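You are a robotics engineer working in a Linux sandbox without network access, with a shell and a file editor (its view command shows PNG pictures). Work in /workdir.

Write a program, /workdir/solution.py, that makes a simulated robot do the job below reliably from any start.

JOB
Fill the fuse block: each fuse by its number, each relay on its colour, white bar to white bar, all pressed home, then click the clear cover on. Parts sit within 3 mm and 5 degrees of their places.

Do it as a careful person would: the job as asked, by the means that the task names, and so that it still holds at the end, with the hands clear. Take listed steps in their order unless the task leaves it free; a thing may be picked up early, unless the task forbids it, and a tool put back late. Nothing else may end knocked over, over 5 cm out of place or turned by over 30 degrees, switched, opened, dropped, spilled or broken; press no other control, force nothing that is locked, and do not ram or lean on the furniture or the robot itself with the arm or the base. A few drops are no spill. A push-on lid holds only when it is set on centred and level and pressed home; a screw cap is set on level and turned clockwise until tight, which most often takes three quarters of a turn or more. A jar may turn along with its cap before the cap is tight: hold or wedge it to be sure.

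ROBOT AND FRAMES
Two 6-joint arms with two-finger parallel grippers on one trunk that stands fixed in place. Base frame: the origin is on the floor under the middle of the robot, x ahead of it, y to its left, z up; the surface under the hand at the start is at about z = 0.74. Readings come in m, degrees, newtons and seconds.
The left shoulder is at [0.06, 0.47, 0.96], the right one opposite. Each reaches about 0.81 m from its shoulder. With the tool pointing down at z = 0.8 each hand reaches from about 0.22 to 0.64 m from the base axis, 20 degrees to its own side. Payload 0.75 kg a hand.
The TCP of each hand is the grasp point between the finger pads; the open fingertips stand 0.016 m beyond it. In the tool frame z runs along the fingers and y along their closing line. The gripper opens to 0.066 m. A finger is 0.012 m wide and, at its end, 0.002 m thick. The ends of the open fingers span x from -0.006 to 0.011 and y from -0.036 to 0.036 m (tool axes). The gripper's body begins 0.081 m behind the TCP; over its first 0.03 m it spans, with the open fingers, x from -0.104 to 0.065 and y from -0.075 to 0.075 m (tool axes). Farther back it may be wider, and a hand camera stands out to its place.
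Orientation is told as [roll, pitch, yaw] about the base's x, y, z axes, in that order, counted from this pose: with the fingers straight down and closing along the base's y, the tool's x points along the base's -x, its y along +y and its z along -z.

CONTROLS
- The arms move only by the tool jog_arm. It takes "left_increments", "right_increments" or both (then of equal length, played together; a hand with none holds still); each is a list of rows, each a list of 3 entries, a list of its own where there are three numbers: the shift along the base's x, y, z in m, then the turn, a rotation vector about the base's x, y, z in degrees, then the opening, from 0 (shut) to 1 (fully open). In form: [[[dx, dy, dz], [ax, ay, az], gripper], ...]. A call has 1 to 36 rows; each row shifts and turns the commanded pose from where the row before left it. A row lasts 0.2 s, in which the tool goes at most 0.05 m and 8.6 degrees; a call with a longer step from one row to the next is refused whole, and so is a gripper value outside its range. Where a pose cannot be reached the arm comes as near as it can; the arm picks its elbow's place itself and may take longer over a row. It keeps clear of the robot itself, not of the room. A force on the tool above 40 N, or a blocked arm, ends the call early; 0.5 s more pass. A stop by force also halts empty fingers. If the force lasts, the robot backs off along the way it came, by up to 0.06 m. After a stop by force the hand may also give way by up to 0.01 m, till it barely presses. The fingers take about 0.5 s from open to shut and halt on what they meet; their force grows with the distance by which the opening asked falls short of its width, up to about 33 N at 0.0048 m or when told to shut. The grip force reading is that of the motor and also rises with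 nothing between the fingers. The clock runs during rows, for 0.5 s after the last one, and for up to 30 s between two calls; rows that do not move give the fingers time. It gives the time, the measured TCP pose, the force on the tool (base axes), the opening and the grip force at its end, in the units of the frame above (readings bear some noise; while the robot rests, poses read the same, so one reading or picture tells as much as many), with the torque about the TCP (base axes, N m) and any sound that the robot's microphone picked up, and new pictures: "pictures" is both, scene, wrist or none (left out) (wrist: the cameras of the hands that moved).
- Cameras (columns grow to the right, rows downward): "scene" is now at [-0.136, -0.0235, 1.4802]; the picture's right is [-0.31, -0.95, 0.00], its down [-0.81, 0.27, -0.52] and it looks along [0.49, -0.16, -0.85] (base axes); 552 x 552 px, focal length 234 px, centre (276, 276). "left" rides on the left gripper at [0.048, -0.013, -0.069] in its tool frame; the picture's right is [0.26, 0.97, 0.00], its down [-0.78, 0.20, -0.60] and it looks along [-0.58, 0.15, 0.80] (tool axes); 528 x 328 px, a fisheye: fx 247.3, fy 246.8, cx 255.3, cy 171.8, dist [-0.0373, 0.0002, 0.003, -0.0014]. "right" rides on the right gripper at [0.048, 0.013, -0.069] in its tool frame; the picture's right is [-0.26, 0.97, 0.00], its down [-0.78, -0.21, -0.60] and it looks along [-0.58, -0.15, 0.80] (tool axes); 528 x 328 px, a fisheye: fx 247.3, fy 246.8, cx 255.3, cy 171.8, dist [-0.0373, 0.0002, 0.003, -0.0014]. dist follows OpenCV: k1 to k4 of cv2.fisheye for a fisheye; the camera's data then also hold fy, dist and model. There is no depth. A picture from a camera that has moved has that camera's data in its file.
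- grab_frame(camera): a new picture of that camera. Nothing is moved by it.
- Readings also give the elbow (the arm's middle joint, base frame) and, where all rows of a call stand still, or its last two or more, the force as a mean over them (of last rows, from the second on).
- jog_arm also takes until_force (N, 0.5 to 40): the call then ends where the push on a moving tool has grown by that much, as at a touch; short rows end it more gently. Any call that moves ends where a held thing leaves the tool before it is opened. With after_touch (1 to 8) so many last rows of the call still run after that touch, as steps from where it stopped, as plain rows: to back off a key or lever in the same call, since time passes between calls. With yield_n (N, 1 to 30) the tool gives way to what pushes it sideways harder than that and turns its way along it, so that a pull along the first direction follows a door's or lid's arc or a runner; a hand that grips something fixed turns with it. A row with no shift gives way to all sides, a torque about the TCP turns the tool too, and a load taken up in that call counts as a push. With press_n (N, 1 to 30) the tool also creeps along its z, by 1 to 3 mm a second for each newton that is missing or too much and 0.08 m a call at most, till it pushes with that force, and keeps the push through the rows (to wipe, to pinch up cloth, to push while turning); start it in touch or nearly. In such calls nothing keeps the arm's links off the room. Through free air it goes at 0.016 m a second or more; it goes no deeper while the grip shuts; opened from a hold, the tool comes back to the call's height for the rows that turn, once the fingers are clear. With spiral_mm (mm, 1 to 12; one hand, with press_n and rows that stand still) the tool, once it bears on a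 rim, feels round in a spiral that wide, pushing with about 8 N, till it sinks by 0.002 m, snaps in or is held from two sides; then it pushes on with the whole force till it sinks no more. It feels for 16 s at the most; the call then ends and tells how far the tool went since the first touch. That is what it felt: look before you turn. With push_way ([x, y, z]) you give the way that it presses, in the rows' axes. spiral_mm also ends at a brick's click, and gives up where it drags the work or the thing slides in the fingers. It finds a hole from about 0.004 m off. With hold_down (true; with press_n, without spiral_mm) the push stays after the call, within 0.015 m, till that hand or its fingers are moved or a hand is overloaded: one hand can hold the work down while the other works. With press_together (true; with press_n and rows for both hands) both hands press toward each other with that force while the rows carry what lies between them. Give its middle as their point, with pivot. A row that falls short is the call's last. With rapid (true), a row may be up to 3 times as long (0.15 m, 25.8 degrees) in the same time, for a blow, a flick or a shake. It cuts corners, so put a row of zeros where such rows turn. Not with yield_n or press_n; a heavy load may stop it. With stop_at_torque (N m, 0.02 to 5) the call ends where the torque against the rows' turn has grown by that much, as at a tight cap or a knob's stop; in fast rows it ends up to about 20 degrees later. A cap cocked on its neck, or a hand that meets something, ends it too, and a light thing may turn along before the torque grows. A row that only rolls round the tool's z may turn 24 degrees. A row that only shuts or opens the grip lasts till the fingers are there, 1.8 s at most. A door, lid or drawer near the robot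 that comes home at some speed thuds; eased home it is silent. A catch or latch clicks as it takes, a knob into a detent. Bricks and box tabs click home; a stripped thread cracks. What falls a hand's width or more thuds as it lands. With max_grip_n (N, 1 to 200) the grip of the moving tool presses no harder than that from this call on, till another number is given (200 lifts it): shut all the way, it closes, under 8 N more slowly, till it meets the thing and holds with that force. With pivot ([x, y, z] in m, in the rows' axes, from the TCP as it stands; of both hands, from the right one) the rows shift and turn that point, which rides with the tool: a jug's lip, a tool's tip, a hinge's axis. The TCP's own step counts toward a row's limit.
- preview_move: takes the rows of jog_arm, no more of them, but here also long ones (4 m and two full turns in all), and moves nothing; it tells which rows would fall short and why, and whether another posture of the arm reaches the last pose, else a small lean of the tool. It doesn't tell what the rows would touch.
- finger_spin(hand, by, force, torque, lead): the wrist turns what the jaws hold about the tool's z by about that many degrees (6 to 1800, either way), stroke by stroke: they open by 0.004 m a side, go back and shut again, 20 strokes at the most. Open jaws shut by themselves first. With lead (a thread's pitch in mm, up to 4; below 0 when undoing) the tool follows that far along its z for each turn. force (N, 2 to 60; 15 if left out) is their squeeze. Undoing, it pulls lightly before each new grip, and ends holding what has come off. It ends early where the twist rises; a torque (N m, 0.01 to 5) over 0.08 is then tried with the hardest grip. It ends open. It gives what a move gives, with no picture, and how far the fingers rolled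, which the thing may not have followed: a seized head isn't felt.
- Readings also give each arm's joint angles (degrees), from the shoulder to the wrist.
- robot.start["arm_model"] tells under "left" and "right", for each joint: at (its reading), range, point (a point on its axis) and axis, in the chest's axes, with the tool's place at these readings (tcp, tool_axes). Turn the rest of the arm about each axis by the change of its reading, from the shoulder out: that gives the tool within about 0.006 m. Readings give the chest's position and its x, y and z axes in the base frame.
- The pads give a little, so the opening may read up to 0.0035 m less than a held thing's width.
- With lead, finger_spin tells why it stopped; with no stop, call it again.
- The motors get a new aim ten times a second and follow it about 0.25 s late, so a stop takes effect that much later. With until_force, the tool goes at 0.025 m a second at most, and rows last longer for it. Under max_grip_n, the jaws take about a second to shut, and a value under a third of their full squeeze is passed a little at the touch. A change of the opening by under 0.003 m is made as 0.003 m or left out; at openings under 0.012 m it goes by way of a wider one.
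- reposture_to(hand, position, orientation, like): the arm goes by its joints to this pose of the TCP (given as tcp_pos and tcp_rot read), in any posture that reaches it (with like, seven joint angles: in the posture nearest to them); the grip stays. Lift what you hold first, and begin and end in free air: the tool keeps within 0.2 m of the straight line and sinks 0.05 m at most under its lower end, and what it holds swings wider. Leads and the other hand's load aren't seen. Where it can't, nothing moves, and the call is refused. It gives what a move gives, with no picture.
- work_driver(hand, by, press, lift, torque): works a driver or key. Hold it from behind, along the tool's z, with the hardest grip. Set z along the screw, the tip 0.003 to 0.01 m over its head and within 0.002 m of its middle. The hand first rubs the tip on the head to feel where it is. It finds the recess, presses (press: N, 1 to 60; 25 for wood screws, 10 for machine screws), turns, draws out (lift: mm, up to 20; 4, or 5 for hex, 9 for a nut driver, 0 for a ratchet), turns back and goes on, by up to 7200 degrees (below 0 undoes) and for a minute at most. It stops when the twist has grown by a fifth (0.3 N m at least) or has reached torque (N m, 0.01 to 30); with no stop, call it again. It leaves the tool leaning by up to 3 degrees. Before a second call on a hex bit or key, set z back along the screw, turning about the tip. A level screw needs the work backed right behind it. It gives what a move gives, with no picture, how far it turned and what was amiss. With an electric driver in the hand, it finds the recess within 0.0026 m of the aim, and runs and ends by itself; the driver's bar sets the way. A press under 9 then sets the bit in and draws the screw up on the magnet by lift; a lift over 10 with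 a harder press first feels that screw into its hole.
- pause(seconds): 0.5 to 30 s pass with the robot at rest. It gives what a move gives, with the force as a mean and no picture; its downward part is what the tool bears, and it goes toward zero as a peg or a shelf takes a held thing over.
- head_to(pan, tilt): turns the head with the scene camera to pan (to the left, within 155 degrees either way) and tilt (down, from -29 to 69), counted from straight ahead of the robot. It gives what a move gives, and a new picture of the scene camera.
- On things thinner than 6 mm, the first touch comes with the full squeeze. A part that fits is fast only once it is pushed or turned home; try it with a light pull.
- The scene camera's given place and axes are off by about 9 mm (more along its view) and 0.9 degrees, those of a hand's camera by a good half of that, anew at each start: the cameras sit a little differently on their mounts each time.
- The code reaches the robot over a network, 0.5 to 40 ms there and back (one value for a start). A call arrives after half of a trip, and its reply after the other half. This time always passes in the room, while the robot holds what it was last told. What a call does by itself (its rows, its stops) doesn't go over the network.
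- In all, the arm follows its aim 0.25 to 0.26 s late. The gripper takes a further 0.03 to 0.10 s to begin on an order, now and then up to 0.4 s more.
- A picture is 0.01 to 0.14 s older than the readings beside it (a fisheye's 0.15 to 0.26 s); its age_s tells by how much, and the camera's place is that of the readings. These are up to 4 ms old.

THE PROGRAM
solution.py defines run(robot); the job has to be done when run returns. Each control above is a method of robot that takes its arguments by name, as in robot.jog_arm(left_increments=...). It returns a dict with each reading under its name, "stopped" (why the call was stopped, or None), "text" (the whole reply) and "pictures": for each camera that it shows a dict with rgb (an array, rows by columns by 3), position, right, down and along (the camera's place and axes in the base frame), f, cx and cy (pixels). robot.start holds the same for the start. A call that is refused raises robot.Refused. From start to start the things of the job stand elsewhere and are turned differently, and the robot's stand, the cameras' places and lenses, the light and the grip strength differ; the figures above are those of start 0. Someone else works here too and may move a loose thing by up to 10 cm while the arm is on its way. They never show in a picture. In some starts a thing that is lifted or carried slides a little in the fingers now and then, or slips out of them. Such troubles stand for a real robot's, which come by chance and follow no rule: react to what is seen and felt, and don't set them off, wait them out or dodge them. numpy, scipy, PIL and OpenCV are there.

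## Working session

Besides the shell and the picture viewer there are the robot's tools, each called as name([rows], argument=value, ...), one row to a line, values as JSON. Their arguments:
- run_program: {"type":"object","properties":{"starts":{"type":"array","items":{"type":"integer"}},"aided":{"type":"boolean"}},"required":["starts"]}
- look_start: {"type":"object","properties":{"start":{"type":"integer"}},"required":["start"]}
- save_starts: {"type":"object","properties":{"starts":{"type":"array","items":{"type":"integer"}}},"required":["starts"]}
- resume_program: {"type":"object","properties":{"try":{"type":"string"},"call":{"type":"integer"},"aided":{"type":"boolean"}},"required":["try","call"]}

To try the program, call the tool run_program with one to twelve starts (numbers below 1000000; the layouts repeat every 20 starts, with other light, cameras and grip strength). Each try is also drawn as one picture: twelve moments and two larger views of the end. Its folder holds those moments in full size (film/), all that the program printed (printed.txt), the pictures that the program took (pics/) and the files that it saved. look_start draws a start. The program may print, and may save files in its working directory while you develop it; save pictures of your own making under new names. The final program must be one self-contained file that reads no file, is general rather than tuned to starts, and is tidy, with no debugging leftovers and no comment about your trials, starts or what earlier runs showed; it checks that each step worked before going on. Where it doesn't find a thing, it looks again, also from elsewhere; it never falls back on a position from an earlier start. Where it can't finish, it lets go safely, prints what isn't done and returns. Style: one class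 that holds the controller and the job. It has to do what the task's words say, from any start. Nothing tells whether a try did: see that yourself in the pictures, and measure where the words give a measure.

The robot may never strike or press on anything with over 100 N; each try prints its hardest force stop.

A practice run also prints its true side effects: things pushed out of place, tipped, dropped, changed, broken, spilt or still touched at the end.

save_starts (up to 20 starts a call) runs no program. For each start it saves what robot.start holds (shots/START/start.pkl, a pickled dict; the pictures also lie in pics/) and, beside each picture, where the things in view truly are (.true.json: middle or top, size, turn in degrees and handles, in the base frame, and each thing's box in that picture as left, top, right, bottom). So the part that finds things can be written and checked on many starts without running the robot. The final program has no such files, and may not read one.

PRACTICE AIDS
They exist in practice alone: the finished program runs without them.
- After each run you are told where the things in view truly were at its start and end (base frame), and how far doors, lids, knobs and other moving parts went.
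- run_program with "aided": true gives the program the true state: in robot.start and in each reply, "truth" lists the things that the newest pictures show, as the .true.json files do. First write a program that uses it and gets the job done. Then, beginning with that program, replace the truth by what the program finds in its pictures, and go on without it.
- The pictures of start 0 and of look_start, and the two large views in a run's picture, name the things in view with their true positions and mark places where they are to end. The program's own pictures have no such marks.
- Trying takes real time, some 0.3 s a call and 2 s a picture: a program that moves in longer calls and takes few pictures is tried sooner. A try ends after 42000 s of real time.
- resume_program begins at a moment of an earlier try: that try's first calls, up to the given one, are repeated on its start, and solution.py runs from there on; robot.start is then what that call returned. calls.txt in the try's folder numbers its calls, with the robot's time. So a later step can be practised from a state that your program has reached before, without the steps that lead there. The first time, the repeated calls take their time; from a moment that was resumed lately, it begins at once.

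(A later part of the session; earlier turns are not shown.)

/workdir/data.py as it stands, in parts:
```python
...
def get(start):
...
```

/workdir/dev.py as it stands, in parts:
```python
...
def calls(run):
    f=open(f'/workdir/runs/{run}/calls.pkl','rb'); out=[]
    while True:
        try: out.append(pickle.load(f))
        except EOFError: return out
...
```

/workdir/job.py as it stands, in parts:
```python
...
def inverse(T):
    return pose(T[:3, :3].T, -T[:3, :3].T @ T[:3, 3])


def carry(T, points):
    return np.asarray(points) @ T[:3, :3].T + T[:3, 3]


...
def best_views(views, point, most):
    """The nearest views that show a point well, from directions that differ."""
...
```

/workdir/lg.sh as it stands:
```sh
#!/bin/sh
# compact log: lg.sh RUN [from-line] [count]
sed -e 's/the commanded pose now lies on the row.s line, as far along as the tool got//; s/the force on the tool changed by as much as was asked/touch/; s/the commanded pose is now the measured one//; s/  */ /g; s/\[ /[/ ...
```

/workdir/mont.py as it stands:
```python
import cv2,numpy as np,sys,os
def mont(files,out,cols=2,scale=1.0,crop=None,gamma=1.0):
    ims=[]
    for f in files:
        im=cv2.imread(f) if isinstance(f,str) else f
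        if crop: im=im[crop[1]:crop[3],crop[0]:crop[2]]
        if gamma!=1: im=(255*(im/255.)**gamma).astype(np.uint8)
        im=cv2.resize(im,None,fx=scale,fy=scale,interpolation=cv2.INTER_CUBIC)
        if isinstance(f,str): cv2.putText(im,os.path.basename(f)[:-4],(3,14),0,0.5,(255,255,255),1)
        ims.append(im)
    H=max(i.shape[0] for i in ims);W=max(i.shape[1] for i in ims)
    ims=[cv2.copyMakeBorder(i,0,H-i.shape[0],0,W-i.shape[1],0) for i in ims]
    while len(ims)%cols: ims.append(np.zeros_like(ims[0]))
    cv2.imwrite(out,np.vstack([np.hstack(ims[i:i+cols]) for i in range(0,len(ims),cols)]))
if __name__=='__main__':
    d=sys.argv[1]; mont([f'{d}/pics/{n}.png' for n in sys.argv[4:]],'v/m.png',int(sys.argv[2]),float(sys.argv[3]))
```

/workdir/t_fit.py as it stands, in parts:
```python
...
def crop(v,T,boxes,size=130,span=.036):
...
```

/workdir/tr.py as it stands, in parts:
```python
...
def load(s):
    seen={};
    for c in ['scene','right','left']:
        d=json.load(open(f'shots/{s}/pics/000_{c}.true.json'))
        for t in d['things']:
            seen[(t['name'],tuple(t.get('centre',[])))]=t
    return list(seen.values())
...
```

run_program(starts=[101,106,102,103,104,105,108,111,114,115,117,119], aided=true)

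```text
start 101: the program ran to its end; ended at 1059 s after 639 calls; force stops 0; side effects: none; picture: runs/023_start101/film.png
truly, at the start (base frame, m): fuse block middle [0.285, -0.193, 0.769], turned -89.0 degrees; blue cube relay middle [0.323, 0.065, 0.772], turned -89.0 degrees; grey cube relay middle [0.325, -0.035, 0.772], turned -89.0 degrees; green cube relay middle [0.348, 0.177, 0.759], turned 120.0 degrees; brown cube relay middle [0.324, 0.015, 0.772], turned -179.0 degrees; thirty amp fuse middle [0.209, 0.175, 0.744], turned 93.0 degrees; twenty amp fuse middle [0.23, 0.025, 0.771], turned -89.0 degrees; fifty amp fuse middle [0.23, -0.006, 0.771], turned -89.0 degrees; sixty amp fuse middle [0.349, 0.265, 0.744], turned 17.0 degrees; twenty amp fuse middle [0.231, -0.037, 0.771], turned -89.0 degrees; forty amp fuse middle [0.23, 0.056, 0.771], turned -89.0 degrees; clear fuse cover middle [0.285, -0.43, 0.784], turned -89.0 degrees; blue work board middle [0.281, -0.193, 0.753], turned -89.0 degrees; sponge middle [0.465, 0.04, 0.756]; lithium cell middle [0.452, -0.2, 0.749], turned -78.0 degrees; multimeter knob middle [0.491, -0.3, 0.776], turned to 0.0 degrees (shut 0.0, open 120.0)
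truly, at the end (base frame, m): fuse block middle [0.284, -0.194, 0.769], turned -90.0 degrees; blue cube relay middle [0.313, -0.126, 0.795], turned -90.0 degrees; grey cube relay middle [0.313, -0.172, 0.794], turned -91.0 degrees; green cube relay middle [0.314, -0.217, 0.794], turned -90.0 degrees; brown cube relay middle [0.314, -0.262, 0.794], turned -90.0 degrees; thirty amp fuse middle [0.235, 0.168, 0.744], turned 91.0 degrees; twenty amp fuse middle [0.271, -0.149, 0.791], turned -90.0 degrees; fifty amp fuse middle [0.271, -0.179, 0.791], turned -90.0 degrees; sixty amp fuse middle [0.272, -0.209, 0.791], turned 90.0 degrees; twenty amp fuse middle [0.272, -0.239, 0.791], turned -90.0 degrees; forty amp fuse middle [0.272, -0.269, 0.791], turned -90.0 degrees; clear fuse cover middle [0.284, -0.431, 0.784], turned -89.0 degrees; red test probe middle [0.45, -0.41, 0.745], turned -90.0 degrees; black test probe middle [0.474, -0.41, 0.745], turned -90.0 degrees; multimeter knob middle [0.491, -0.3, 0.776], turned to 0.0 degrees (shut 0.0, open 120.0); usb hub middle [0.465, 0.44, 0.749], turned -90.0 degrees
truly, parts that move: multimeter knob turns from 0 (shut) to 120 (open) degrees: 0 at the start, 0 to 0 on the way, 0 at the end
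Setback: the left arm does not reach there.
Setback: the left arm does not reach there.
Setback: the left arm does not reach there.
Setback: the left arm does not reach there.
Setback: it found no way there; nothing moved.
Setback: the left arm does not reach there.
Setback: the left arm does not reach there.
Setback: the left arm does not reach there.
Not in place: green fuse, cover
end t=1059 calls 638 cpu 31

start 106: the program ran to its end; ended at 509 s after 324 calls; force stops 0; side effects: none; picture: runs/023_start106/film.png
truly, at the start (base frame, m): fuse block middle [0.284, -0.209, 0.769], turned -91.0 degrees; blue cube relay middle [0.329, 0.049, 0.772], turned -91.0 degrees; grey cube relay middle [0.327, -0.051, 0.772], turned -91.0 degrees; green cube relay middle [0.347, 0.174, 0.758], turned 113.0 degrees; brown cube relay middle [0.328, -0.001, 0.772], turned 179.0 degrees; thirty amp fuse middle [0.226, 0.144, 0.752], turned 90.0 degrees; twenty amp fuse middle [0.234, 0.011, 0.771], turned -91.0 degrees; fifty amp fuse middle [0.234, -0.02, 0.771], turned -91.0 degrees; sixty amp fuse middle [0.247, 0.241, 0.744], turned -46.0 degrees; twenty amp fuse middle [0.233, -0.051, 0.771], turned -91.0 degrees; forty amp fuse middle [0.274, 0.073, 0.756], turned 87.0 degrees; clear fuse cover middle [0.303, -0.449, 0.784], turned 174.0 degrees; sponge middle [0.465, 0.04, 0.756]; multimeter knob middle [0.491, -0.3, 0.776], turned to 0.0 degrees (shut 0.0, open 120.0); spliced wire with shrink sleeve middle [0.472, -0.075, 0.743], turned -76.0 degrees; multimeter middle [0.505, -0.305, 0.754], turned -90.0 degrees
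truly, at the end (base frame, m): fuse block middle [0.284, -0.209, 0.769], turned -91.0 degrees; blue cube relay middle [0.329, 0.048, 0.772], turned -91.0 degrees; grey cube relay middle [0.328, -0.051, 0.772], turned -91.0 degrees; green cube relay middle [0.347, 0.174, 0.758], turned 113.0 degrees; brown cube relay middle [0.328, -0.001, 0.772], turned 179.0 degrees; thirty amp fuse middle [0.272, -0.134, 0.791], turned 89.0 degrees; twenty amp fuse middle [0.234, 0.011, 0.771], turned -91.0 degrees; fifty amp fuse middle [0.272, -0.194, 0.791], turned -91.0 degrees; sixty amp fuse middle [0.262, 0.214, 0.744], turned 153.0 degrees; twenty amp fuse middle [0.272, -0.164, 0.791], turned -91.0 degrees; forty amp fuse middle [0.274, 0.073, 0.756], turned 87.0 degrees; clear fuse cover middle [0.303, -0.449, 0.784], turned 174.0 degrees; red test probe middle [0.45, -0.41, 0.745], turned -90.0 degrees; black test probe middle [0.474, -0.41, 0.745], turned -90.0 degrees; memory stick middle [0.465, 0.468, 0.775], turned -90.0 degrees; multimeter knob middle [0.491, -0.3, 0.776], turned to 0.0 degrees (shut 0.0, open 120.0)
truly, parts that move: multimeter knob turns from 0 (shut) to 120 (open) degrees: 0 at the start, 0 to 0 on the way, 0 at the end
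Setback: the left arm does not reach there.
Setback: the left arm does not reach there.
Setback: the left arm does not reach there.
Setback: the left arm does not reach there.
Setback: the left arm does not reach there.
Setback: the left arm does not reach there.
Setback: the left arm does not reach there.
Setback: the left arm does not reach there.
Setback: the left arm does not reach there.
Setback: the left arm does not reach there.
Not in place: blue fuse, yellow fuse, orange fuse, blue relay, grey relay, green relay, brown relay, cover
end t=509 calls 324 cpu 19

start 102: the program ran to its end; ended at 660 s after 373 calls; force stops 17, the hardest at 70 N; side effects: fb fuse is still touched; fb fuse is still touched; picture: runs/023_start102/film.png
truly, at the start (base frame, m): fuse block middle [0.288, -0.208, 0.769], turned -90.0 degrees; blue cube relay middle [0.328, 0.05, 0.772], turned -90.0 degrees; grey cube relay middle [0.329, -0.05, 0.772], turned -90.0 degrees; green cube relay middle [0.367, 0.111, 0.766], turned -138.0 degrees; brown cube relay middle [0.328, 0.0, 0.772], turned -180.0 degrees; thirty amp fuse middle [0.384, 0.193, 0.744], turned -176.0 degrees; twenty amp fuse middle [0.234, 0.011, 0.771], turned -90.0 degrees; fifty amp fuse middle [0.234, -0.02, 0.771], turned -90.0 degrees; sixty amp fuse middle [0.233, 0.104, 0.771], turned -90.0 degrees; twenty amp fuse middle [0.254, -0.059, 0.771], turned 41.0 degrees; forty amp fuse middle [0.234, 0.042, 0.771], turned -90.0 degrees; clear fuse cover middle [0.286, -0.445, 0.784], turned -90.0 degrees; multimeter knob middle [0.491, -0.3, 0.776], turned to 0.0 degrees (shut 0.0, open 120.0); multimeter middle [0.505, -0.305, 0.754], turned -90.0 degrees; lithium cell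 middle [0.452, -0.2, 0.749], turned -78.0 degrees; red test probe middle [0.45, -0.41, 0.745], turned -90.0 degrees
truly, at the end (base frame, m): fuse block middle [0.253, -0.267, 0.769], turned -86.0 degrees; blue cube relay middle [0.277, -0.006, 0.772], turned -85.0 degrees; grey cube relay middle [0.284, -0.107, 0.772], turned -86.0 degrees; green cube relay middle [0.31, 0.056, 0.766], turned 22.0 degrees; brown cube relay middle [0.279, -0.057, 0.772], turned -176.0 degrees; thirty amp fuse middle [0.236, -0.194, 0.791], turned 94.0 degrees; twenty amp fuse middle [0.238, -0.223, 0.791], turned -86.0 degrees; fifty amp fuse middle [0.24, -0.253, 0.791], turned -86.0 degrees; sixty amp fuse middle [0.242, -0.283, 0.791], turned 94.0 degrees; twenty amp fuse middle [0.313, -0.407, 0.949], turned 104.0 degrees; forty amp fuse middle [0.189, -0.021, 0.776], turned -89.0 degrees; clear fuse cover middle [0.267, -0.504, 0.784], turned -86.0 degrees; red test probe middle [0.45, -0.41, 0.745], turned -90.0 degrees; black test probe middle [0.474, -0.41, 0.745], turned -90.0 degrees; multimeter knob middle [0.491, -0.3, 0.776], turned to 0.0 degrees (shut 0.0, open 120.0); usb hub middle [0.465, 0.44, 0.749], turned -90.0 degrees
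truly, parts that move: multimeter knob turns from 0 (shut) to 120 (open) degrees: 0 at the start, 0 to 0 on the way, 0 at the end
Setback: the right arm did not get through: stopped in row 4 (right hand): the force on the tool passed its limit at 40 N (the readings are from after the stop); the commanded pose is now the measured one.
Setback: the yellow fuse has slipped from the right hand.
Setback: the right arm did not get through: stopped in row 3 (right hand): the force on the tool passed its limit at 64 N (the readings are from after the stop); the commanded pose is now the measured one.
Setback: the right arm did not get through: stopped in row 3 (right hand): the force on the tool passed its limit at 67 N (the readings are from after the stop); the commanded pose is now the measured one.
Setback: the right arm did not get through: stopped in row 3 (right hand): the force on the tool passed its limit at 67 N (the readings are from after the stop); the commanded pose is now the measured one.
Setback: the right arm did not get through: stopped in row 3 (right hand): the force on the tool passed its limit at 66 N (the readings are from after the stop); the commanded pose is now the measured one.
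Setback: the right arm did not get through: stopped in row 3 (right hand): the force on the tool passed its limit at 66 N (the readings are from after the stop); the commanded pose is now the measured one.
Setback: the right arm did not get through: stopped in row 3 (right hand): the force on the tool passed its limit at 65 N (the readings are from after the stop); the commanded pose is now the measured one.
Setback: the right arm did not get through: stopped in row 3 (right hand): the force on the tool passed its limit at 60 N (the readings are from after the stop); the commanded pose is now the measured one.
Not in place: yellow fuse, orange fuse, blue relay, grey relay, green relay, brown relay, cover
end t=660 calls 373 cpu 28

start 103: the program ran to its end; ended at 1721 s after 972 calls; force stops 1, the hardest at 42 N; side effects: none; picture: runs/023_start103/film.png
truly, at the start (base frame, m): fuse block middle [0.388, -0.202, 0.769], turned -89.0 degrees; blue cube relay middle [0.424, 0.057, 0.772], turned -89.0 degrees; grey cube relay middle [0.426, -0.043, 0.772], turned -89.0 degrees; green cube relay middle [0.423, 0.213, 0.754], turned 95.0 degrees; brown cube relay middle [0.425, 0.007, 0.772], turned -179.0 degrees; thirty amp fuse middle [0.352, 0.118, 0.77], turned -3.0 degrees; twenty amp fuse middle [0.331, 0.016, 0.771], turned -89.0 degrees; fifty amp fuse middle [0.332, -0.015, 0.771], turned -89.0 degrees; sixty amp fuse middle [0.477, 0.208, 0.744], turned -61.0 degrees; twenty amp fuse middle [0.332, -0.046, 0.771], turned -89.0 degrees; forty amp fuse middle [0.33, 0.047, 0.771], turned -89.0 degrees; clear fuse cover middle [0.389, -0.439, 0.784], turned -89.0 degrees; blue work board middle [0.384, -0.202, 0.753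], turned -89.0 degrees; sponge middle [0.565, 0.04, 0.756]; lithium cell middle [0.552, -0.2, 0.749], turned -78.0 degrees; spliced wire with shrink sleeve middle [0.572, -0.075, 0.743], turned -76.0 degrees
truly, at the end (base frame, m): fuse block middle [0.387, -0.203, 0.769], turned -89.0 degrees; blue cube relay middle [0.416, -0.135, 0.794], turned -88.0 degrees; grey cube relay middle [0.417, -0.18, 0.794], turned -89.0 degrees; green cube relay middle [0.418, -0.225, 0.794], turned -89.0 degrees; brown cube relay middle [0.419, -0.27, 0.794], turned -89.0 degrees; thirty amp fuse middle [0.373, -0.128, 0.791], turned 91.0 degrees; twenty amp fuse middle [0.374, -0.158, 0.791], turned -89.0 degrees; fifty amp fuse middle [0.375, -0.188, 0.791], turned -89.0 degrees; sixty amp fuse middle [0.375, -0.218, 0.791], turned 91.0 degrees; forty amp fuse middle [0.377, -0.278, 0.791], turned 91.0 degrees; clear fuse cover middle [0.395, -0.203, 0.804], turned -89.0 degrees; blue work board middle [0.383, -0.203, 0.753], turned -89.0 degrees; red test probe middle [0.55, -0.41, 0.745], turned -90.0 degrees; black test probe middle [0.574, -0.41, 0.745], turned -90.0 degrees; memory stick middle [0.565, 0.468, 0.775], turned -90.0 degrees; multimeter knob middle [0.591, -0.3, 0.776], turned to 0.0 degrees (shut 0.0, open 120.0)
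truly, parts that move: multimeter knob turns from 0 (shut) to 120 (open) degrees: 0 at the start, 0 to 0 on the way, 0 at the end
Setback: the blue fuse did not find its socket.
Setback: the blue fuse did not find its socket.
Setback: the blue fuse did not find its socket.
Setback: the fuse block is not where it was.
Setback: the fuse block is not where it was.
Setback: the cover does not look seated.
The block is filled and covered.
end t=1721 calls 972 cpu 49

start 104: the program ran to its end; ended at 1581 s after 887 calls; force stops 0; side effects: none; picture: runs/023_start104/film.png
truly, at the start (base frame, m): fuse block middle [0.349, -0.161, 0.769], turned -89.0 degrees; blue cube relay middle [0.457, 0.167, 0.761], turned 44.0 degrees; grey cube relay middle [0.473, -0.044, 0.754], turned -2.0 degrees; green cube relay middle [0.376, 0.211, 0.754], turned 132.0 degrees; brown cube relay middle [0.428, 0.013, 0.766], turned 3.0 degrees; thirty amp fuse middle [0.291, 0.119, 0.771], turned -89.0 degrees; twenty amp fuse middle [0.292, 0.057, 0.771], turned -89.0 degrees; fifty amp fuse middle [0.293, 0.026, 0.771], turned -89.0 degrees; sixty amp fuse middle [0.272, 0.225, 0.744], turned 98.0 degrees; twenty amp fuse middle [0.294, -0.005, 0.771], turned -89.0 degrees; forty amp fuse middle [0.292, 0.088, 0.771], turned -89.0 degrees; clear fuse cover middle [0.348, -0.413, 0.784], turned 84.0 degrees; blue work board middle [0.345, -0.161, 0.753], turned -89.0 degrees; lithium cell middle [0.502, -0.15, 0.749], turned -78.0 degrees; multimeter knob middle [0.541, -0.25, 0.776], turned to 0.0 degrees (shut 0.0, open 120.0); spliced wire with shrink sleeve middle [0.522, -0.025, 0.743], turned -76.0 degrees
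truly, at the end (base frame, m): fuse block middle [0.348, -0.162, 0.769], turned -89.0 degrees; blue cube relay middle [0.376, -0.094, 0.794], turned -89.0 degrees; grey cube relay middle [0.378, -0.138, 0.793], turned -90.0 degrees; green cube relay middle [0.379, -0.183, 0.794], turned -89.0 degrees; brown cube relay middle [0.38, -0.229, 0.794], turned -89.0 degrees; thirty amp fuse middle [0.335, -0.087, 0.791], turned 91.0 degrees; twenty amp fuse middle [0.335, -0.117, 0.791], turned 91.0 degrees; fifty amp fuse middle [0.336, -0.147, 0.791], turned -89.0 degrees; sixty amp fuse middle [0.336, -0.177, 0.791], turned 91.0 degrees; twenty amp fuse middle [0.337, -0.207, 0.791], turned -89.0 degrees; forty amp fuse middle [0.337, -0.237, 0.791], turned 91.0 degrees; clear fuse cover middle [0.356, -0.161, 0.804], turned 91.0 degrees; red test probe middle [0.5, -0.36, 0.745], turned -90.0 degrees; black test probe middle [0.524, -0.36, 0.745], turned -90.0 degrees; usb hub middle [0.515, 0.49, 0.749], turned -90.0 degrees; multimeter knob middle [0.541, -0.25, 0.776], turned to 0.0 degrees (shut 0.0, open 120.0)
truly, parts that move: multimeter knob turns from 0 (shut) to 120 (open) degrees: 0 at the start, 0 to 0 on the way, 0 at the end
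Setback: the blue relay is not where it was.
Setback: the fingers did not shut on the right thing.
Setback: the fuse block is not where it was.
The block is filled and covered.
end t=1581 calls 887 cpu 52

start 105: the program ran to its end; ended at 1124 s after 675 calls; force stops 0; side effects: none; picture: runs/023_start105/film.png
truly, at the start (base frame, m): fuse block middle [0.349, -0.31, 0.769], turned -90.0 degrees; blue cube relay middle [0.411, 0.043, 0.763], turned 90.0 degrees; grey cube relay middle [0.461, -0.166, 0.754], turned 115.0 degrees; green cube relay middle [0.437, 0.085, 0.754], turned -53.0 degrees; brown cube relay middle [0.391, -0.102, 0.772], turned -180.0 degrees; thirty amp fuse middle [0.296, -0.029, 0.771], turned -90.0 degrees; twenty amp fuse middle [0.296, -0.091, 0.771], turned -90.0 degrees; fifty amp fuse middle [0.297, -0.122, 0.771], turned -90.0 degrees; sixty amp fuse middle [0.317, 0.078, 0.744], turned 137.0 degrees; twenty amp fuse middle [0.297, -0.153, 0.771], turned -90.0 degrees; forty amp fuse middle [0.296, -0.06, 0.771], turned -90.0 degrees; clear fuse cover middle [0.346, -0.547, 0.784], turned -90.0 degrees; blue work board middle [0.345, -0.31, 0.753], turned -90.0 degrees; sponge middle [0.515, -0.06, 0.756]; multimeter knob middle [0.541, -0.4, 0.776], turned to 0.0 degrees (shut 0.0, open 120.0); red test probe middle [0.5, -0.51, 0.745], turned -90.0 degrees
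truly, at the end (base frame, m): fuse block middle [0.348, -0.31, 0.769], turned -90.0 degrees; blue cube relay middle [0.378, -0.243, 0.794], turned -90.0 degrees; grey cube relay middle [0.378, -0.288, 0.794], turned -90.0 degrees; green cube relay middle [0.377, -0.333, 0.794], turned -90.0 degrees; brown cube relay middle [0.377, -0.378, 0.794], turned -90.0 degrees; thirty amp fuse middle [0.336, -0.235, 0.791], turned -90.0 degrees; twenty amp fuse middle [0.336, -0.265, 0.791], turned -90.0 degrees; fifty amp fuse middle [0.336, -0.295, 0.791], turned -90.0 degrees; sixty amp fuse middle [0.335, -0.325, 0.791], turned 90.0 degrees; twenty amp fuse middle [0.335, -0.355, 0.791], turned -90.0 degrees; forty amp fuse middle [0.335, -0.385, 0.791], turned -90.0 degrees; clear fuse cover middle [0.356, -0.31, 0.804], turned 90.0 degrees; blue work board middle [0.345, -0.31, 0.753], turned -90.0 degrees; memory stick middle [0.515, 0.368, 0.775], turned -90.0 degrees; multimeter knob middle [0.541, -0.4, 0.776], turned to 0.0 degrees (shut 0.0, open 120.0); lithium cell middle [0.502, -0.3, 0.749], turned -78.0 degrees
truly, parts that move: multimeter knob turns from 0 (shut) to 120 (open) degrees: 0 at the start, 0 to 0 on the way, 0 at the end
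The block is filled and covered.
end t=1124 calls 675 cpu 26

start 108: the program ran to its end; ended at 1081 s after 631 calls; force stops 0; side effects: none; picture: runs/023_start108/film.png
truly, at the start (base frame, m): fuse block middle [0.287, -0.245, 0.769], turned -91.0 degrees; blue cube relay middle [0.334, 0.012, 0.772], turned -91.0 degrees; grey cube relay middle [0.428, -0.085, 0.754], turned -38.0 degrees; green cube relay middle [0.349, 0.157, 0.754], turned 73.0 degrees; brown cube relay middle [0.333, -0.038, 0.772], turned 179.0 degrees; thirty amp fuse middle [0.267, 0.101, 0.756], turned 89.0 degrees; twenty amp fuse middle [0.239, -0.025, 0.771], turned -91.0 degrees; fifty amp fuse middle [0.239, -0.056, 0.771], turned -91.0 degrees; sixty amp fuse middle [0.241, 0.068, 0.771], turned -91.0 degrees; twenty amp fuse middle [0.238, -0.087, 0.771], turned -91.0 degrees; forty amp fuse middle [0.24, 0.006, 0.771], turned -91.0 degrees; clear fuse cover middle [0.278, -0.482, 0.784], turned -91.0 degrees; sponge middle [0.465, -0.01, 0.756]; spliced wire with shrink sleeve middle [0.472, -0.125, 0.743], turned -76.0 degrees; multimeter knob middle [0.491, -0.35, 0.776], turned to 0.0 degrees (shut 0.0, open 120.0); blue work board middle [0.283, -0.245, 0.753], turned -91.0 degrees
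truly, at the end (base frame, m): fuse block middle [0.286, -0.245, 0.769], turned -91.0 degrees; blue cube relay middle [0.317, -0.178, 0.794], turned -91.0 degrees; grey cube relay middle [0.317, -0.223, 0.794], turned -91.0 degrees; green cube relay middle [0.315, -0.268, 0.794], turned -92.0 degrees; brown cube relay middle [0.314, -0.313, 0.795], turned -91.0 degrees; thirty amp fuse middle [0.275, -0.17, 0.791], turned 89.0 degrees; twenty amp fuse middle [0.273, -0.29, 0.791], turned -91.0 degrees; fifty amp fuse middle [0.274, -0.23, 0.791], turned -91.0 degrees; sixty amp fuse middle [0.273, -0.26, 0.791], turned -91.0 degrees; twenty amp fuse middle [0.275, -0.2, 0.791], turned -91.0 degrees; forty amp fuse middle [0.272, -0.32, 0.791], turned -91.0 degrees; clear fuse cover middle [0.294, -0.245, 0.804], turned 89.0 degrees; memory stick middle [0.465, 0.418, 0.775], turned -90.0 degrees; multimeter knob middle [0.491, -0.35, 0.776], turned to 0.0 degrees (shut 0.0, open 120.0); red test probe middle [0.45, -0.46, 0.745], turned -90.0 degrees; usb hub middle [0.465, 0.39, 0.749], turned -90.0 degrees
truly, parts that move: multimeter knob turns from 0 (shut) to 120 (open) degrees: 0 at the start, 0 to 0 on the way, 0 at the end
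Setback: the grey relay is not where it was.
The block is filled and covered.
end t=1080 calls 631 cpu 26

start 111: the program ran to its end; ended at 2074 s after 1169 calls; force stops 0; side effects: none; picture: runs/023_start111/film.png
truly, at the start (base frame, m): fuse block middle [0.34, -0.121, 0.769], turned -89.0 degrees; blue cube relay middle [0.377, 0.138, 0.772], turned -89.0 degrees; grey cube relay middle [0.478, -0.02, 0.754], turned -118.0 degrees; green cube relay middle [0.426, 0.253, 0.758], turned 80.0 degrees; brown cube relay middle [0.378, 0.088, 0.772], turned -179.0 degrees; thirty amp fuse middle [0.283, 0.159, 0.771], turned -89.0 degrees; twenty amp fuse middle [0.284, 0.097, 0.771], turned -89.0 degrees; fifty amp fuse middle [0.284, 0.066, 0.771], turned -89.0 degrees; sixty amp fuse middle [0.307, 0.226, 0.756], turned 57.0 degrees; twenty amp fuse middle [0.285, 0.035, 0.771], turned -89.0 degrees; forty amp fuse middle [0.283, 0.128, 0.771], turned -89.0 degrees; clear fuse cover middle [0.34, -0.358, 0.784], turned -89.0 degrees; blue work board middle [0.336, -0.121, 0.753], turned -89.0 degrees; lithium cell middle [0.502, -0.15, 0.749], turned -78.0 degrees; spliced wire with shrink sleeve middle [0.522, -0.025, 0.743], turned -76.0 degrees; sponge middle [0.515, 0.09, 0.756]
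truly, at the end (base frame, m): fuse block middle [0.339, -0.122, 0.769], turned -89.0 degrees; blue cube relay middle [0.368, -0.054, 0.794], turned -89.0 degrees; grey cube relay middle [0.369, -0.099, 0.794], turned -88.0 degrees; green cube relay middle [0.37, -0.144, 0.794], turned -89.0 degrees; brown cube relay middle [0.371, -0.189, 0.794], turned -89.0 degrees; thirty amp fuse middle [0.326, -0.047, 0.791], turned 91.0 degrees; twenty amp fuse middle [0.326, -0.077, 0.791], turned 91.0 degrees; fifty amp fuse middle [0.327, -0.107, 0.791], turned 91.0 degrees; sixty amp fuse middle [0.327, -0.137, 0.791], turned 91.0 degrees; twenty amp fuse middle [0.328, -0.167, 0.791], turned -89.0 degrees; forty amp fuse middle [0.328, -0.197, 0.791], turned 91.0 degrees; clear fuse cover middle [0.347, -0.122, 0.804], turned -89.0 degrees; red test probe middle [0.5, -0.36, 0.745], turned -90.0 degrees; black test probe middle [0.524, -0.36, 0.745], turned -90.0 degrees; multimeter knob middle [0.541, -0.25, 0.776], turned to 0.0 degrees (shut 0.0, open 120.0); usb hub middle [0.515, 0.49, 0.749], turned -90.0 degrees
truly, parts that move: multimeter knob turns from 0 (shut) to 120 (open) degrees: 0 at the start, 0 to 0 on the way, 0 at the end
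Setback: the grey relay did not find its socket.
Setback: the grey relay did not find its socket.
Setback: the fuse block is not where it was.
Setback: the fuse block is not where it was.
Setback: the right arm did not get through: stopped in row 5 (right hand): the held thing left the tool; the commanded pose is now the measured one.
Setback: the brown relay has slipped from the right hand.
The block is filled and covered.
end t=2074 calls 1169 cpu 80

start 114: the program ran to its end; ended at 1824 s after 1044 calls; force stops 0; side effects: none; picture: runs/023_start114/film.png
truly, at the start (base frame, m): fuse block middle [0.352, -0.14, 0.769], turned -90.0 degrees; blue cube relay middle [0.394, 0.118, 0.772], turned -90.0 degrees; grey cube relay middle [0.449, 0.012, 0.766], turned -12.0 degrees; green cube relay middle [0.404, 0.23, 0.759], turned 121.0 degrees; brown cube relay middle [0.394, 0.068, 0.772], turned 180.0 degrees; thirty amp fuse middle [0.295, 0.204, 0.756], turned 3.0 degrees; twenty amp fuse middle [0.3, 0.079, 0.771], turned -90.0 degrees; fifty amp fuse middle [0.3, 0.048, 0.771], turned -90.0 degrees; sixty amp fuse middle [0.258, 0.279, 0.744], turned 13.0 degrees; twenty amp fuse middle [0.3, 0.017, 0.771], turned -90.0 degrees; forty amp fuse middle [0.3, 0.11, 0.771], turned -90.0 degrees; clear fuse cover middle [0.348, -0.377, 0.784], turned -90.0 degrees; blue work board middle [0.348, -0.14, 0.753], turned -90.0 degrees; lithium cell middle [0.502, -0.15, 0.749], turned -78.0 degrees; spliced wire with shrink sleeve middle [0.522, -0.025, 0.743], turned -76.0 degrees; lithium cell middle [0.555, -0.118, 0.749], turned 8.0 degrees
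truly, at the end (base frame, m): fuse block middle [0.352, -0.14, 0.769], turned -90.0 degrees; blue cube relay middle [0.382, -0.073, 0.794], turned -91.0 degrees; grey cube relay middle [0.382, -0.118, 0.794], turned -90.0 degrees; green cube relay middle [0.382, -0.163, 0.794], turned -90.0 degrees; brown cube relay middle [0.382, -0.208, 0.794], turned -90.0 degrees; thirty amp fuse middle [0.339, -0.065, 0.791], turned 90.0 degrees; twenty amp fuse middle [0.339, -0.185, 0.791], turned -90.0 degrees; fifty amp fuse middle [0.339, -0.125, 0.791], turned -90.0 degrees; sixty amp fuse middle [0.339, -0.155, 0.791], turned 90.0 degrees; twenty amp fuse middle [0.339, -0.095, 0.791], turned -90.0 degrees; forty amp fuse middle [0.339, -0.215, 0.791], turned -90.0 degrees; clear fuse cover middle [0.36, -0.218, 0.813], turned -90.0 degrees; red test probe middle [0.5, -0.36, 0.745], turned -90.0 degrees; black test probe middle [0.524, -0.36, 0.745], turned -90.0 degrees; memory stick middle [0.515, 0.518, 0.775], turned -90.0 degrees; usb hub middle [0.515, 0.49, 0.749], turned -90.0 degrees
truly, parts that move: multimeter knob turns from 0 (shut) to 120 (open) degrees: 0 at the start, 0 to 0 on the way, 0 at the end
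Setback: the fingers did not shut on the right thing.
Setback: the fingers met something on their way.
Setback: the right arm did not get through: stopped in row 10 (right hand): the held thing left the tool; the commanded pose is now the measured one.
Setback: the cover has slipped from the right hand.
Setback: the cover is not where it was.
Setback: the cover is not found.
Setback: the cover is not found.
Setback: the cover is not where it was.
Not in place: cover
end t=1824 calls 1044 cpu 93

start 115: the program ran to its end; ended at 1341 s after 815 calls; force stops 0; side effects: none; picture: runs/023_start115/film.png
truly, at the start (base frame, m): fuse block middle [0.338, -0.159, 0.769], turned -89.0 degrees; blue cube relay middle [0.376, 0.1, 0.772], turned -89.0 degrees; grey cube relay middle [0.378, 0.0, 0.772], turned -89.0 degrees; green cube relay middle [0.43, 0.245, 0.754], turned 127.0 degrees; brown cube relay middle [0.377, 0.05, 0.772], turned -179.0 degrees; thirty amp fuse middle [0.261, 0.234, 0.744], turned 175.0 degrees; twenty amp fuse middle [0.283, 0.059, 0.771], turned -89.0 degrees; fifty amp fuse middle [0.283, 0.028, 0.771], turned -89.0 degrees; sixty amp fuse middle [0.282, 0.152, 0.771], turned -89.0 degrees; twenty amp fuse middle [0.306, -0.034, 0.756], turned -1.0 degrees; forty amp fuse middle [0.282, 0.09, 0.771], turned -89.0 degrees; clear fuse cover middle [0.361, -0.393, 0.784], turned -116.0 degrees; blue work board middle [0.334, -0.159, 0.753], turned -89.0 degrees; sponge middle [0.515, 0.09, 0.756]; spliced wire with shrink sleeve middle [0.522, -0.025, 0.743], turned -76.0 degrees; lithium cell middle [0.502, -0.15, 0.749], turned -78.0 degrees
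truly, at the end (base frame, m): fuse block middle [0.338, -0.159, 0.769], turned -89.0 degrees; blue cube relay middle [0.367, -0.091, 0.794], turned -89.0 degrees; grey cube relay middle [0.367, -0.136, 0.794], turned -89.0 degrees; green cube relay middle [0.368, -0.181, 0.794], turned -89.0 degrees; brown cube relay middle [0.369, -0.226, 0.794], turned -88.0 degrees; thirty amp fuse middle [0.324, -0.084, 0.791], turned 91.0 degrees; twenty amp fuse middle [0.325, -0.114, 0.791], turned -89.0 degrees; fifty amp fuse middle [0.325, -0.144, 0.791], turned -89.0 degrees; sixty amp fuse middle [0.326, -0.174, 0.791], turned 91.0 degrees; twenty amp fuse middle [0.326, -0.204, 0.791], turned 91.0 degrees; forty amp fuse middle [0.327, -0.234, 0.791], turned 91.0 degrees; clear fuse cover middle [0.346, -0.159, 0.804], turned -89.0 degrees; red test probe middle [0.5, -0.36, 0.745], turned -90.0 degrees; black test probe middle [0.524, -0.36, 0.745], turned -90.0 degrees; multimeter knob middle [0.541, -0.25, 0.776], turned to 0.0 degrees (shut 0.0, open 120.0); usb hub middle [0.515, 0.49, 0.749], turned -90.0 degrees
truly, parts that move: multimeter knob turns from 0 (shut) to 120 (open) degrees: 0 at the start, 0 to 0 on the way, 0 at the end
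The block is filled and covered.
end t=1341 calls 815 cpu 49

start 117: the program ran to its end; ended at 1522 s after 938 calls; force stops 0; side effects: none; picture: runs/023_start117/film.png
truly, at the start (base frame, m): fuse block middle [0.391, -0.153, 0.769], turned -94.0 degrees; blue cube relay middle [0.428, 0.148, 0.772], turned -89.0 degrees; grey cube relay middle [0.43, 0.048, 0.772], turned -89.0 degrees; green cube relay middle [0.427, 0.198, 0.772], turned 1.0 degrees; brown cube relay middle [0.429, 0.098, 0.772], turned -179.0 degrees; thirty amp fuse middle [0.352, 0.24, 0.753], turned 89.0 degrees; twenty amp fuse middle [0.379, 0.098, 0.756], turned 118.0 degrees; fifty amp fuse middle [0.382, 0.043, 0.756], turned -175.0 degrees; sixty amp fuse middle [0.333, 0.2, 0.771], turned -89.0 degrees; twenty amp fuse middle [0.336, 0.045, 0.771], turned -89.0 degrees; forty amp fuse middle [0.334, 0.138, 0.771], turned -89.0 degrees; clear fuse cover middle [0.423, -0.396, 0.784], turned -5.0 degrees; blue work board middle [0.388, -0.111, 0.753], turned -89.0 degrees; lithium cell middle [0.552, -0.1, 0.749], turned -78.0 degrees; multimeter knob middle [0.591, -0.2, 0.776], turned to 0.0 degrees (shut 0.0, open 120.0); sponge middle [0.565, 0.14, 0.756]
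truly, at the end (base frame, m): fuse block middle [0.391, -0.153, 0.769], turned -94.0 degrees; blue cube relay middle [0.425, -0.088, 0.794], turned -93.0 degrees; grey cube relay middle [0.422, -0.133, 0.793], turned -94.0 degrees; green cube relay middle [0.42, -0.178, 0.794], turned -94.0 degrees; brown cube relay middle [0.417, -0.223, 0.794], turned -93.0 degrees; thirty amp fuse middle [0.384, -0.078, 0.791], turned 86.0 degrees; twenty amp fuse middle [0.382, -0.108, 0.791], turned 86.0 degrees; fifty amp fuse middle [0.38, -0.138, 0.791], turned 86.0 degrees; sixty amp fuse middle [0.378, -0.168, 0.791], turned 86.0 degrees; clear fuse cover middle [0.399, -0.154, 0.804], turned 86.0 degrees; red test probe middle [0.55, -0.31, 0.745], turned -90.0 degrees; black test probe middle [0.574, -0.31, 0.745], turned -90.0 degrees; blue work board middle [0.388, -0.111, 0.753], turned -89.0 degrees; multimeter knob middle [0.591, -0.2, 0.776], turned to 0.0 degrees (shut 0.0, open 120.0); usb hub middle [0.565, 0.54, 0.749], turned -90.0 degrees; black test lead middle [0.64, -0.371, 0.743]
truly, parts that move: multimeter knob turns from 0 (shut) to 120 (open) degrees: 0 at the start, 0 to 0 on the way, 0 at the end
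The block is filled and covered.
end t=1522 calls 938 cpu 50

start 119: the program ran to its end; ended at 1464 s after 853 calls; force stops 1, the hardest at 41 N; side effects: none; picture: runs/023_start119/film.png
truly, at the start (base frame, m): fuse block middle [0.352, -0.19, 0.769], turned -90.0 degrees; blue cube relay middle [0.394, 0.068, 0.772], turned -90.0 degrees; grey cube relay middle [0.484, -0.06, 0.754], turned 51.0 degrees; green cube relay middle [0.448, 0.183, 0.754], turned -94.0 degrees; brown cube relay middle [0.394, 0.018, 0.772], turned 180.0 degrees; thirty amp fuse middle [0.325, 0.169, 0.751], turned 53.0 degrees; twenty amp fuse middle [0.3, 0.029, 0.771], turned -90.0 degrees; fifty amp fuse middle [0.3, -0.002, 0.771], turned -90.0 degrees; sixty amp fuse middle [0.3, 0.188, 0.744], turned -28.0 degrees; twenty amp fuse middle [0.3, -0.033, 0.771], turned -90.0 degrees; forty amp fuse middle [0.3, 0.06, 0.771], turned -90.0 degrees; clear fuse cover middle [0.376, -0.424, 0.784], turned -109.0 degrees; blue work board middle [0.348, -0.19, 0.753], turned -90.0 degrees; lithium cell middle [0.502, -0.2, 0.749], turned -78.0 degrees; multimeter knob middle [0.541, -0.3, 0.776], turned to 0.0 degrees (shut 0.0, open 120.0); spliced wire with shrink sleeve middle [0.522, -0.075, 0.743], turned -76.0 degrees
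truly, at the end (base frame, m): fuse block middle [0.351, -0.191, 0.769], turned -90.0 degrees; blue cube relay middle [0.381, -0.123, 0.794], turned -89.0 degrees; grey cube relay middle [0.381, -0.168, 0.794], turned -90.0 degrees; green cube relay middle [0.381, -0.213, 0.794], turned -90.0 degrees; brown cube relay middle [0.381, -0.258, 0.794], turned -90.0 degrees; thirty amp fuse middle [0.339, -0.116, 0.791], turned 90.0 degrees; twenty amp fuse middle [0.339, -0.146, 0.791], turned -90.0 degrees; fifty amp fuse middle [0.339, -0.176, 0.791], turned -90.0 degrees; sixty amp fuse middle [0.339, -0.206, 0.791], turned 90.0 degrees; twenty amp fuse middle [0.339, -0.236, 0.791], turned -90.0 degrees; forty amp fuse middle [0.339, -0.266, 0.791], turned 90.0 degrees; clear fuse cover middle [0.359, -0.191, 0.804], turned -90.0 degrees; red test probe middle [0.5, -0.41, 0.745], turned -90.0 degrees; memory stick middle [0.515, 0.468, 0.775], turned -90.0 degrees; black test probe middle [0.524, -0.41, 0.745], turned -90.0 degrees; multimeter knob middle [0.541, -0.3, 0.776], turned to 0.0 degrees (shut 0.0, open 120.0)
truly, parts that move: multimeter knob turns from 0 (shut) to 120 (open) degrees: 0 at the start, 0 to 0 on the way, 0 at the end
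Setback: the grey relay did not find its socket.
Setback: the grey relay did not find its socket.
Setback: the cover does not look seated.
The block is filled and covered.
end t=1464 calls 853 cpu 41
```

```bash
cd /workdir
./lg.sh 023_start102 $(($(grep -n '!!' runs/023_start102/log.txt | head -1| cut -d: -f1)-16)) 40 170
```

```text
 bear 264 14 [0.9 0.7 4.6] [0.2 0. -0.1] F [2. 4. 11.] 
 bear 265 18 [1.1 0.6 3.3] [0.2 -0.1 -0.1] F [-2. -1. 18.] 
 bear 266 23 [1. 0.5 2.2] [0.1 -0. -0.1] F [-0. -3. 25.] 
 bear 267 28 [1. 0.6 -1.7] [0.1 -0. -0.1] F [0. 2. 22.] CLICK
 bear 268 20 [1. 0.6 -1.8] [0.1 -0. -0.1] F [-2. -2. 29.] 
 bear 269 0 [0.9 0.7 -1.5] [0. -0. -0.1] F [-3. -4. 7.] 
 plan yellow fuse [248. -60. 776.] lead 0.10 err [-7.1 4.2 -1.1] tilt 0/1 r direct c1.2 lean0 sz8+15 roll0 bite11
pick 271 t=480 yellow fuse
 refit 273 pick sc 0.76 [-2.4 -2.8 -0.5] [0.3 0.8 -9.3] err [-7.1 0.4 -1.6] tilt 1/1 was [-7.1 4.2 -1.1] t 0/1
 feed 279 n4 [-0.1 -0.6 -0.8] [0.2 -0.1 -0.1]
 take 280 [-0. -0.6 -0.7] [0.2 -0.1 -0.1] w 7.9 F [-2. -5.2 5.]
 [281] stopped in row 8 (right hand): the force on the tool passed its limit at 40 N (the readings are from after the stop); 
 refit 282 hold sc 0.70 [-0. 0.5 -0.4] [0.1 -0. 0.] err [-7. 0.1 -0.8] tilt 4/1 was [-6.7 -0.3 -0.4] t 4/1
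insert 282 t=496
examine 282 t=496 right
 [283] stopped in row 4 (right hand): the force on the tool passed its limit at 40 N (the readings are from after the stop); 
!! 283 RuntimeError('the right arm did not get through: stopped in row 4 (right hand): the force on the tool passed its limit at 40 N (the readings are from after the sto
 [284] stopped in row 2 (right hand): the force on the tool passed its limit at 40 N (the readings are from after the stop); 
!! 286 RuntimeError('the yellow fuse has slipped from the right hand')
survey 289 t=502
 found brown relay [278. -14. 778.] lead 0.19 err [-5.7 -0.7 0.2] tilt 0/0
 found green relay [307. 94. 766.] lead 0.55 err [-7.2 0.3 0.1] tilt 90/90
 found grey relay [283. -63. 778.] lead 0.26 err [-6.2 0.3 0.2] tilt 0/0
 found blue relay [275. 37. 778.] lead 0.37 err [-6.3 -0.7 0.2] tilt 0/0
 found orange fuse [182. 20. 778.] lead 0.19 err [-7.3 -0.9 0.3] tilt 0/0
 found yellow fuse [211. -82. 777.] lead 0.19 err [-6.5 0.4 -1.8] tilt 0/3
 plan yellow fuse [211. -82. 777.] lead 0.19 err [-6.5 0.4 -1.8] tilt 0/3 r direct c4.0 lean0 sz8+5 roll0 bite11
pick 323 t=586 yellow fuse
 refit 327 pick sc 0.71 [-0.3 -0.7 0.] [-0. 0.1 -1.7] err [-6.3 -0.3 -1.8] tilt 0/3 was [-6.5 0.4 -1.8] t 0/3
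 feed 333 n4 [-0.2 0.5 0.3] [-0. -0.1 -0.1]
 take 334 [-0.3 0.1 0.4] [-0. -0.1 -0.1] w 6.8 F [1.3 -0.6 6.]
 [335] stopped in row 7 (right hand): the force on the tool passed its limit at 40 N (the readings are from after the stop); 
 refit 336 hold sc 0.31 [0.1 -0.4 -0.] [-0.1 -0. -0.] err [-6.2 -1.7 -2.1] tilt 2/5 was [-6.5 -1.4 -2.1] t 2/5
insert 336 t=614
examine 336 t=614 right
 [337] stopped in row 3 (right hand): the force on the tool passed its limit at 64 N (the readings are from after the stop); 
!! 337 RuntimeError('the right arm did not get through: stopped in row 3 (right hand): the force on the tool passed its limit at 64 N (the readings are from after the sto
 [338] stopped in row 2 (right hand): the force on the tool passed its limit at 70 N (the readings are from after the stop); 
insert 340 t=618
examine 340 t=618 right
```

```bash
cd /workdir && ./lg.sh 023_start102 $(($(grep -n 'examine 340' runs/023_start102/log.txt | head -1| cut -d: -f1))) 60 110 | grep -v '^!!' | cut -c1-100 | sed 's/stopped in row//; s/(right hand): the force on the tool passed its limit at//; s/(the readings.*//' | tr '\n' ';'; echo; python3 - <<'E'
from job import *
import trial,pickle
from dev import calls
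from mont import mont
from t_fit import crop
np.set_printoptions(suppress=True,precision=1,linewidth=200)
L=calls('023_start102')
for n in list(range(280,287))+[334,335,336,337,338]:
    name,kw,r=L[n]; rows=kw.get('right_increments',[]); print(n,name,len(rows),np.sum([x[0] for x in rows],0)*1000 if rows else '',np.array(r['right_tcp_pos'])*1000,r['right_contact_force'],r['right_grip_width'])
V,_,_,truth=pickle.load(open('runs/023_start102/finds/0034.pkl','rb')) if 0 else pickle.load(open(sorted(__import__('glob').glob('runs/023_start102/finds/*'))[0],'rb'))
s=pickle.load(open('runs/023_start102/st_0271.pkl','rb')); T=s.parts[4].pose; ims=[crop(v,T,[],260,.05) for v in best_views(V,T[:3,3],3)]
for n in (273,282): ims.append(crop(pickle.load(open(f'runs/023_start102/crops/0{n}.pkl','rb'))[0][0],T,[],260,.05))
mont(ims,'v/m.png',5); print(carry(inverse(s.place['board']),T[:3,3])*1000)
E
```

```text
examine 340 t=618 right; [341]  3  67 N ; [342]  2  68 N ;insert 344 t=621;examine 344 t=621 right; [345]  3  67 N ; [346]  2  65 N ;lay 348 t=625 right; [349]  3  66 N ; [350]  2  65 N ;lay 352 t=629 right; [353]  3  66 N ; [354]  2  64 N ;lay 356 t=633 right; [357]  3  65 N ; [358]  2  60 N ;lay 360 t=638 right; [361]  3  60 N ;lay 364 t=642 right; refit 367 hold sc 0.40 [0.1 0.4 -0.7] [-0.1 -0. -0.] err [-7.9 0.7 -2.5] tilt 36/36 was [-7.5 0.2 -; feed 370 n2 [-0.2 -3. 1.] [0.2 0. 0.1];
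280 jog_arm 1 [0 0 0] [250.8 -58.8 791.9] [-2.0, -5.2, 5.0] 0.0079
281 jog_arm 9 [ 1.1  3.8 63.7] [234. -63. 794.] [0.2, 1.8, 0.0] 0.0079
282 jog_arm 1 [0 0 0] [234.  -62.9 793.9] [0.2, 1.2, 0.5] 0.0079
283 jog_arm 22 [112.8  46.7 106.1] [218.1 -67.5 797.1] [0.8, 3.7, 0.7] 0.0079
284 jog_arm 2 [ 0.   0.  82.5] [216.2 -72.3 811.5] [0.8, 1.2, 1.5] 0.0
285 reposture_to 0  [214.6 -73.3 807.9] [-0.3, 0.5, 3.5] 0.0
286 reposture_to 0  [214.6 -73.4 807.8] [-1.0, 0.4, 2.7] 0.0
334 jog_arm 1 [0 0 0] [216.6 -84.  791.9] [1.3, -0.6, 6.0] 0.0068
335 jog_arm 9 [ 2.8  6.8 63.5] [215.8 -87.  792.5] [-0.8, 1.0, -1.7] 0.0068
336 jog_arm 1 [0 0 0] [215.8 -86.9 792.5] [-0.7, 0.3, -2.1] 0.0068
337 jog_arm 20 [134.2  68.5  93.8] [213.3 -93.4 794.3] [-0.2, 1.8, -4.1] 0.0072
338 jog_arm 2 [ 0.   0.  84.7] [212.2 -98.4 794.6] [-0.2, 1.6, -6.3] 0.0076
[-148.8  -29.3   24.3]
```

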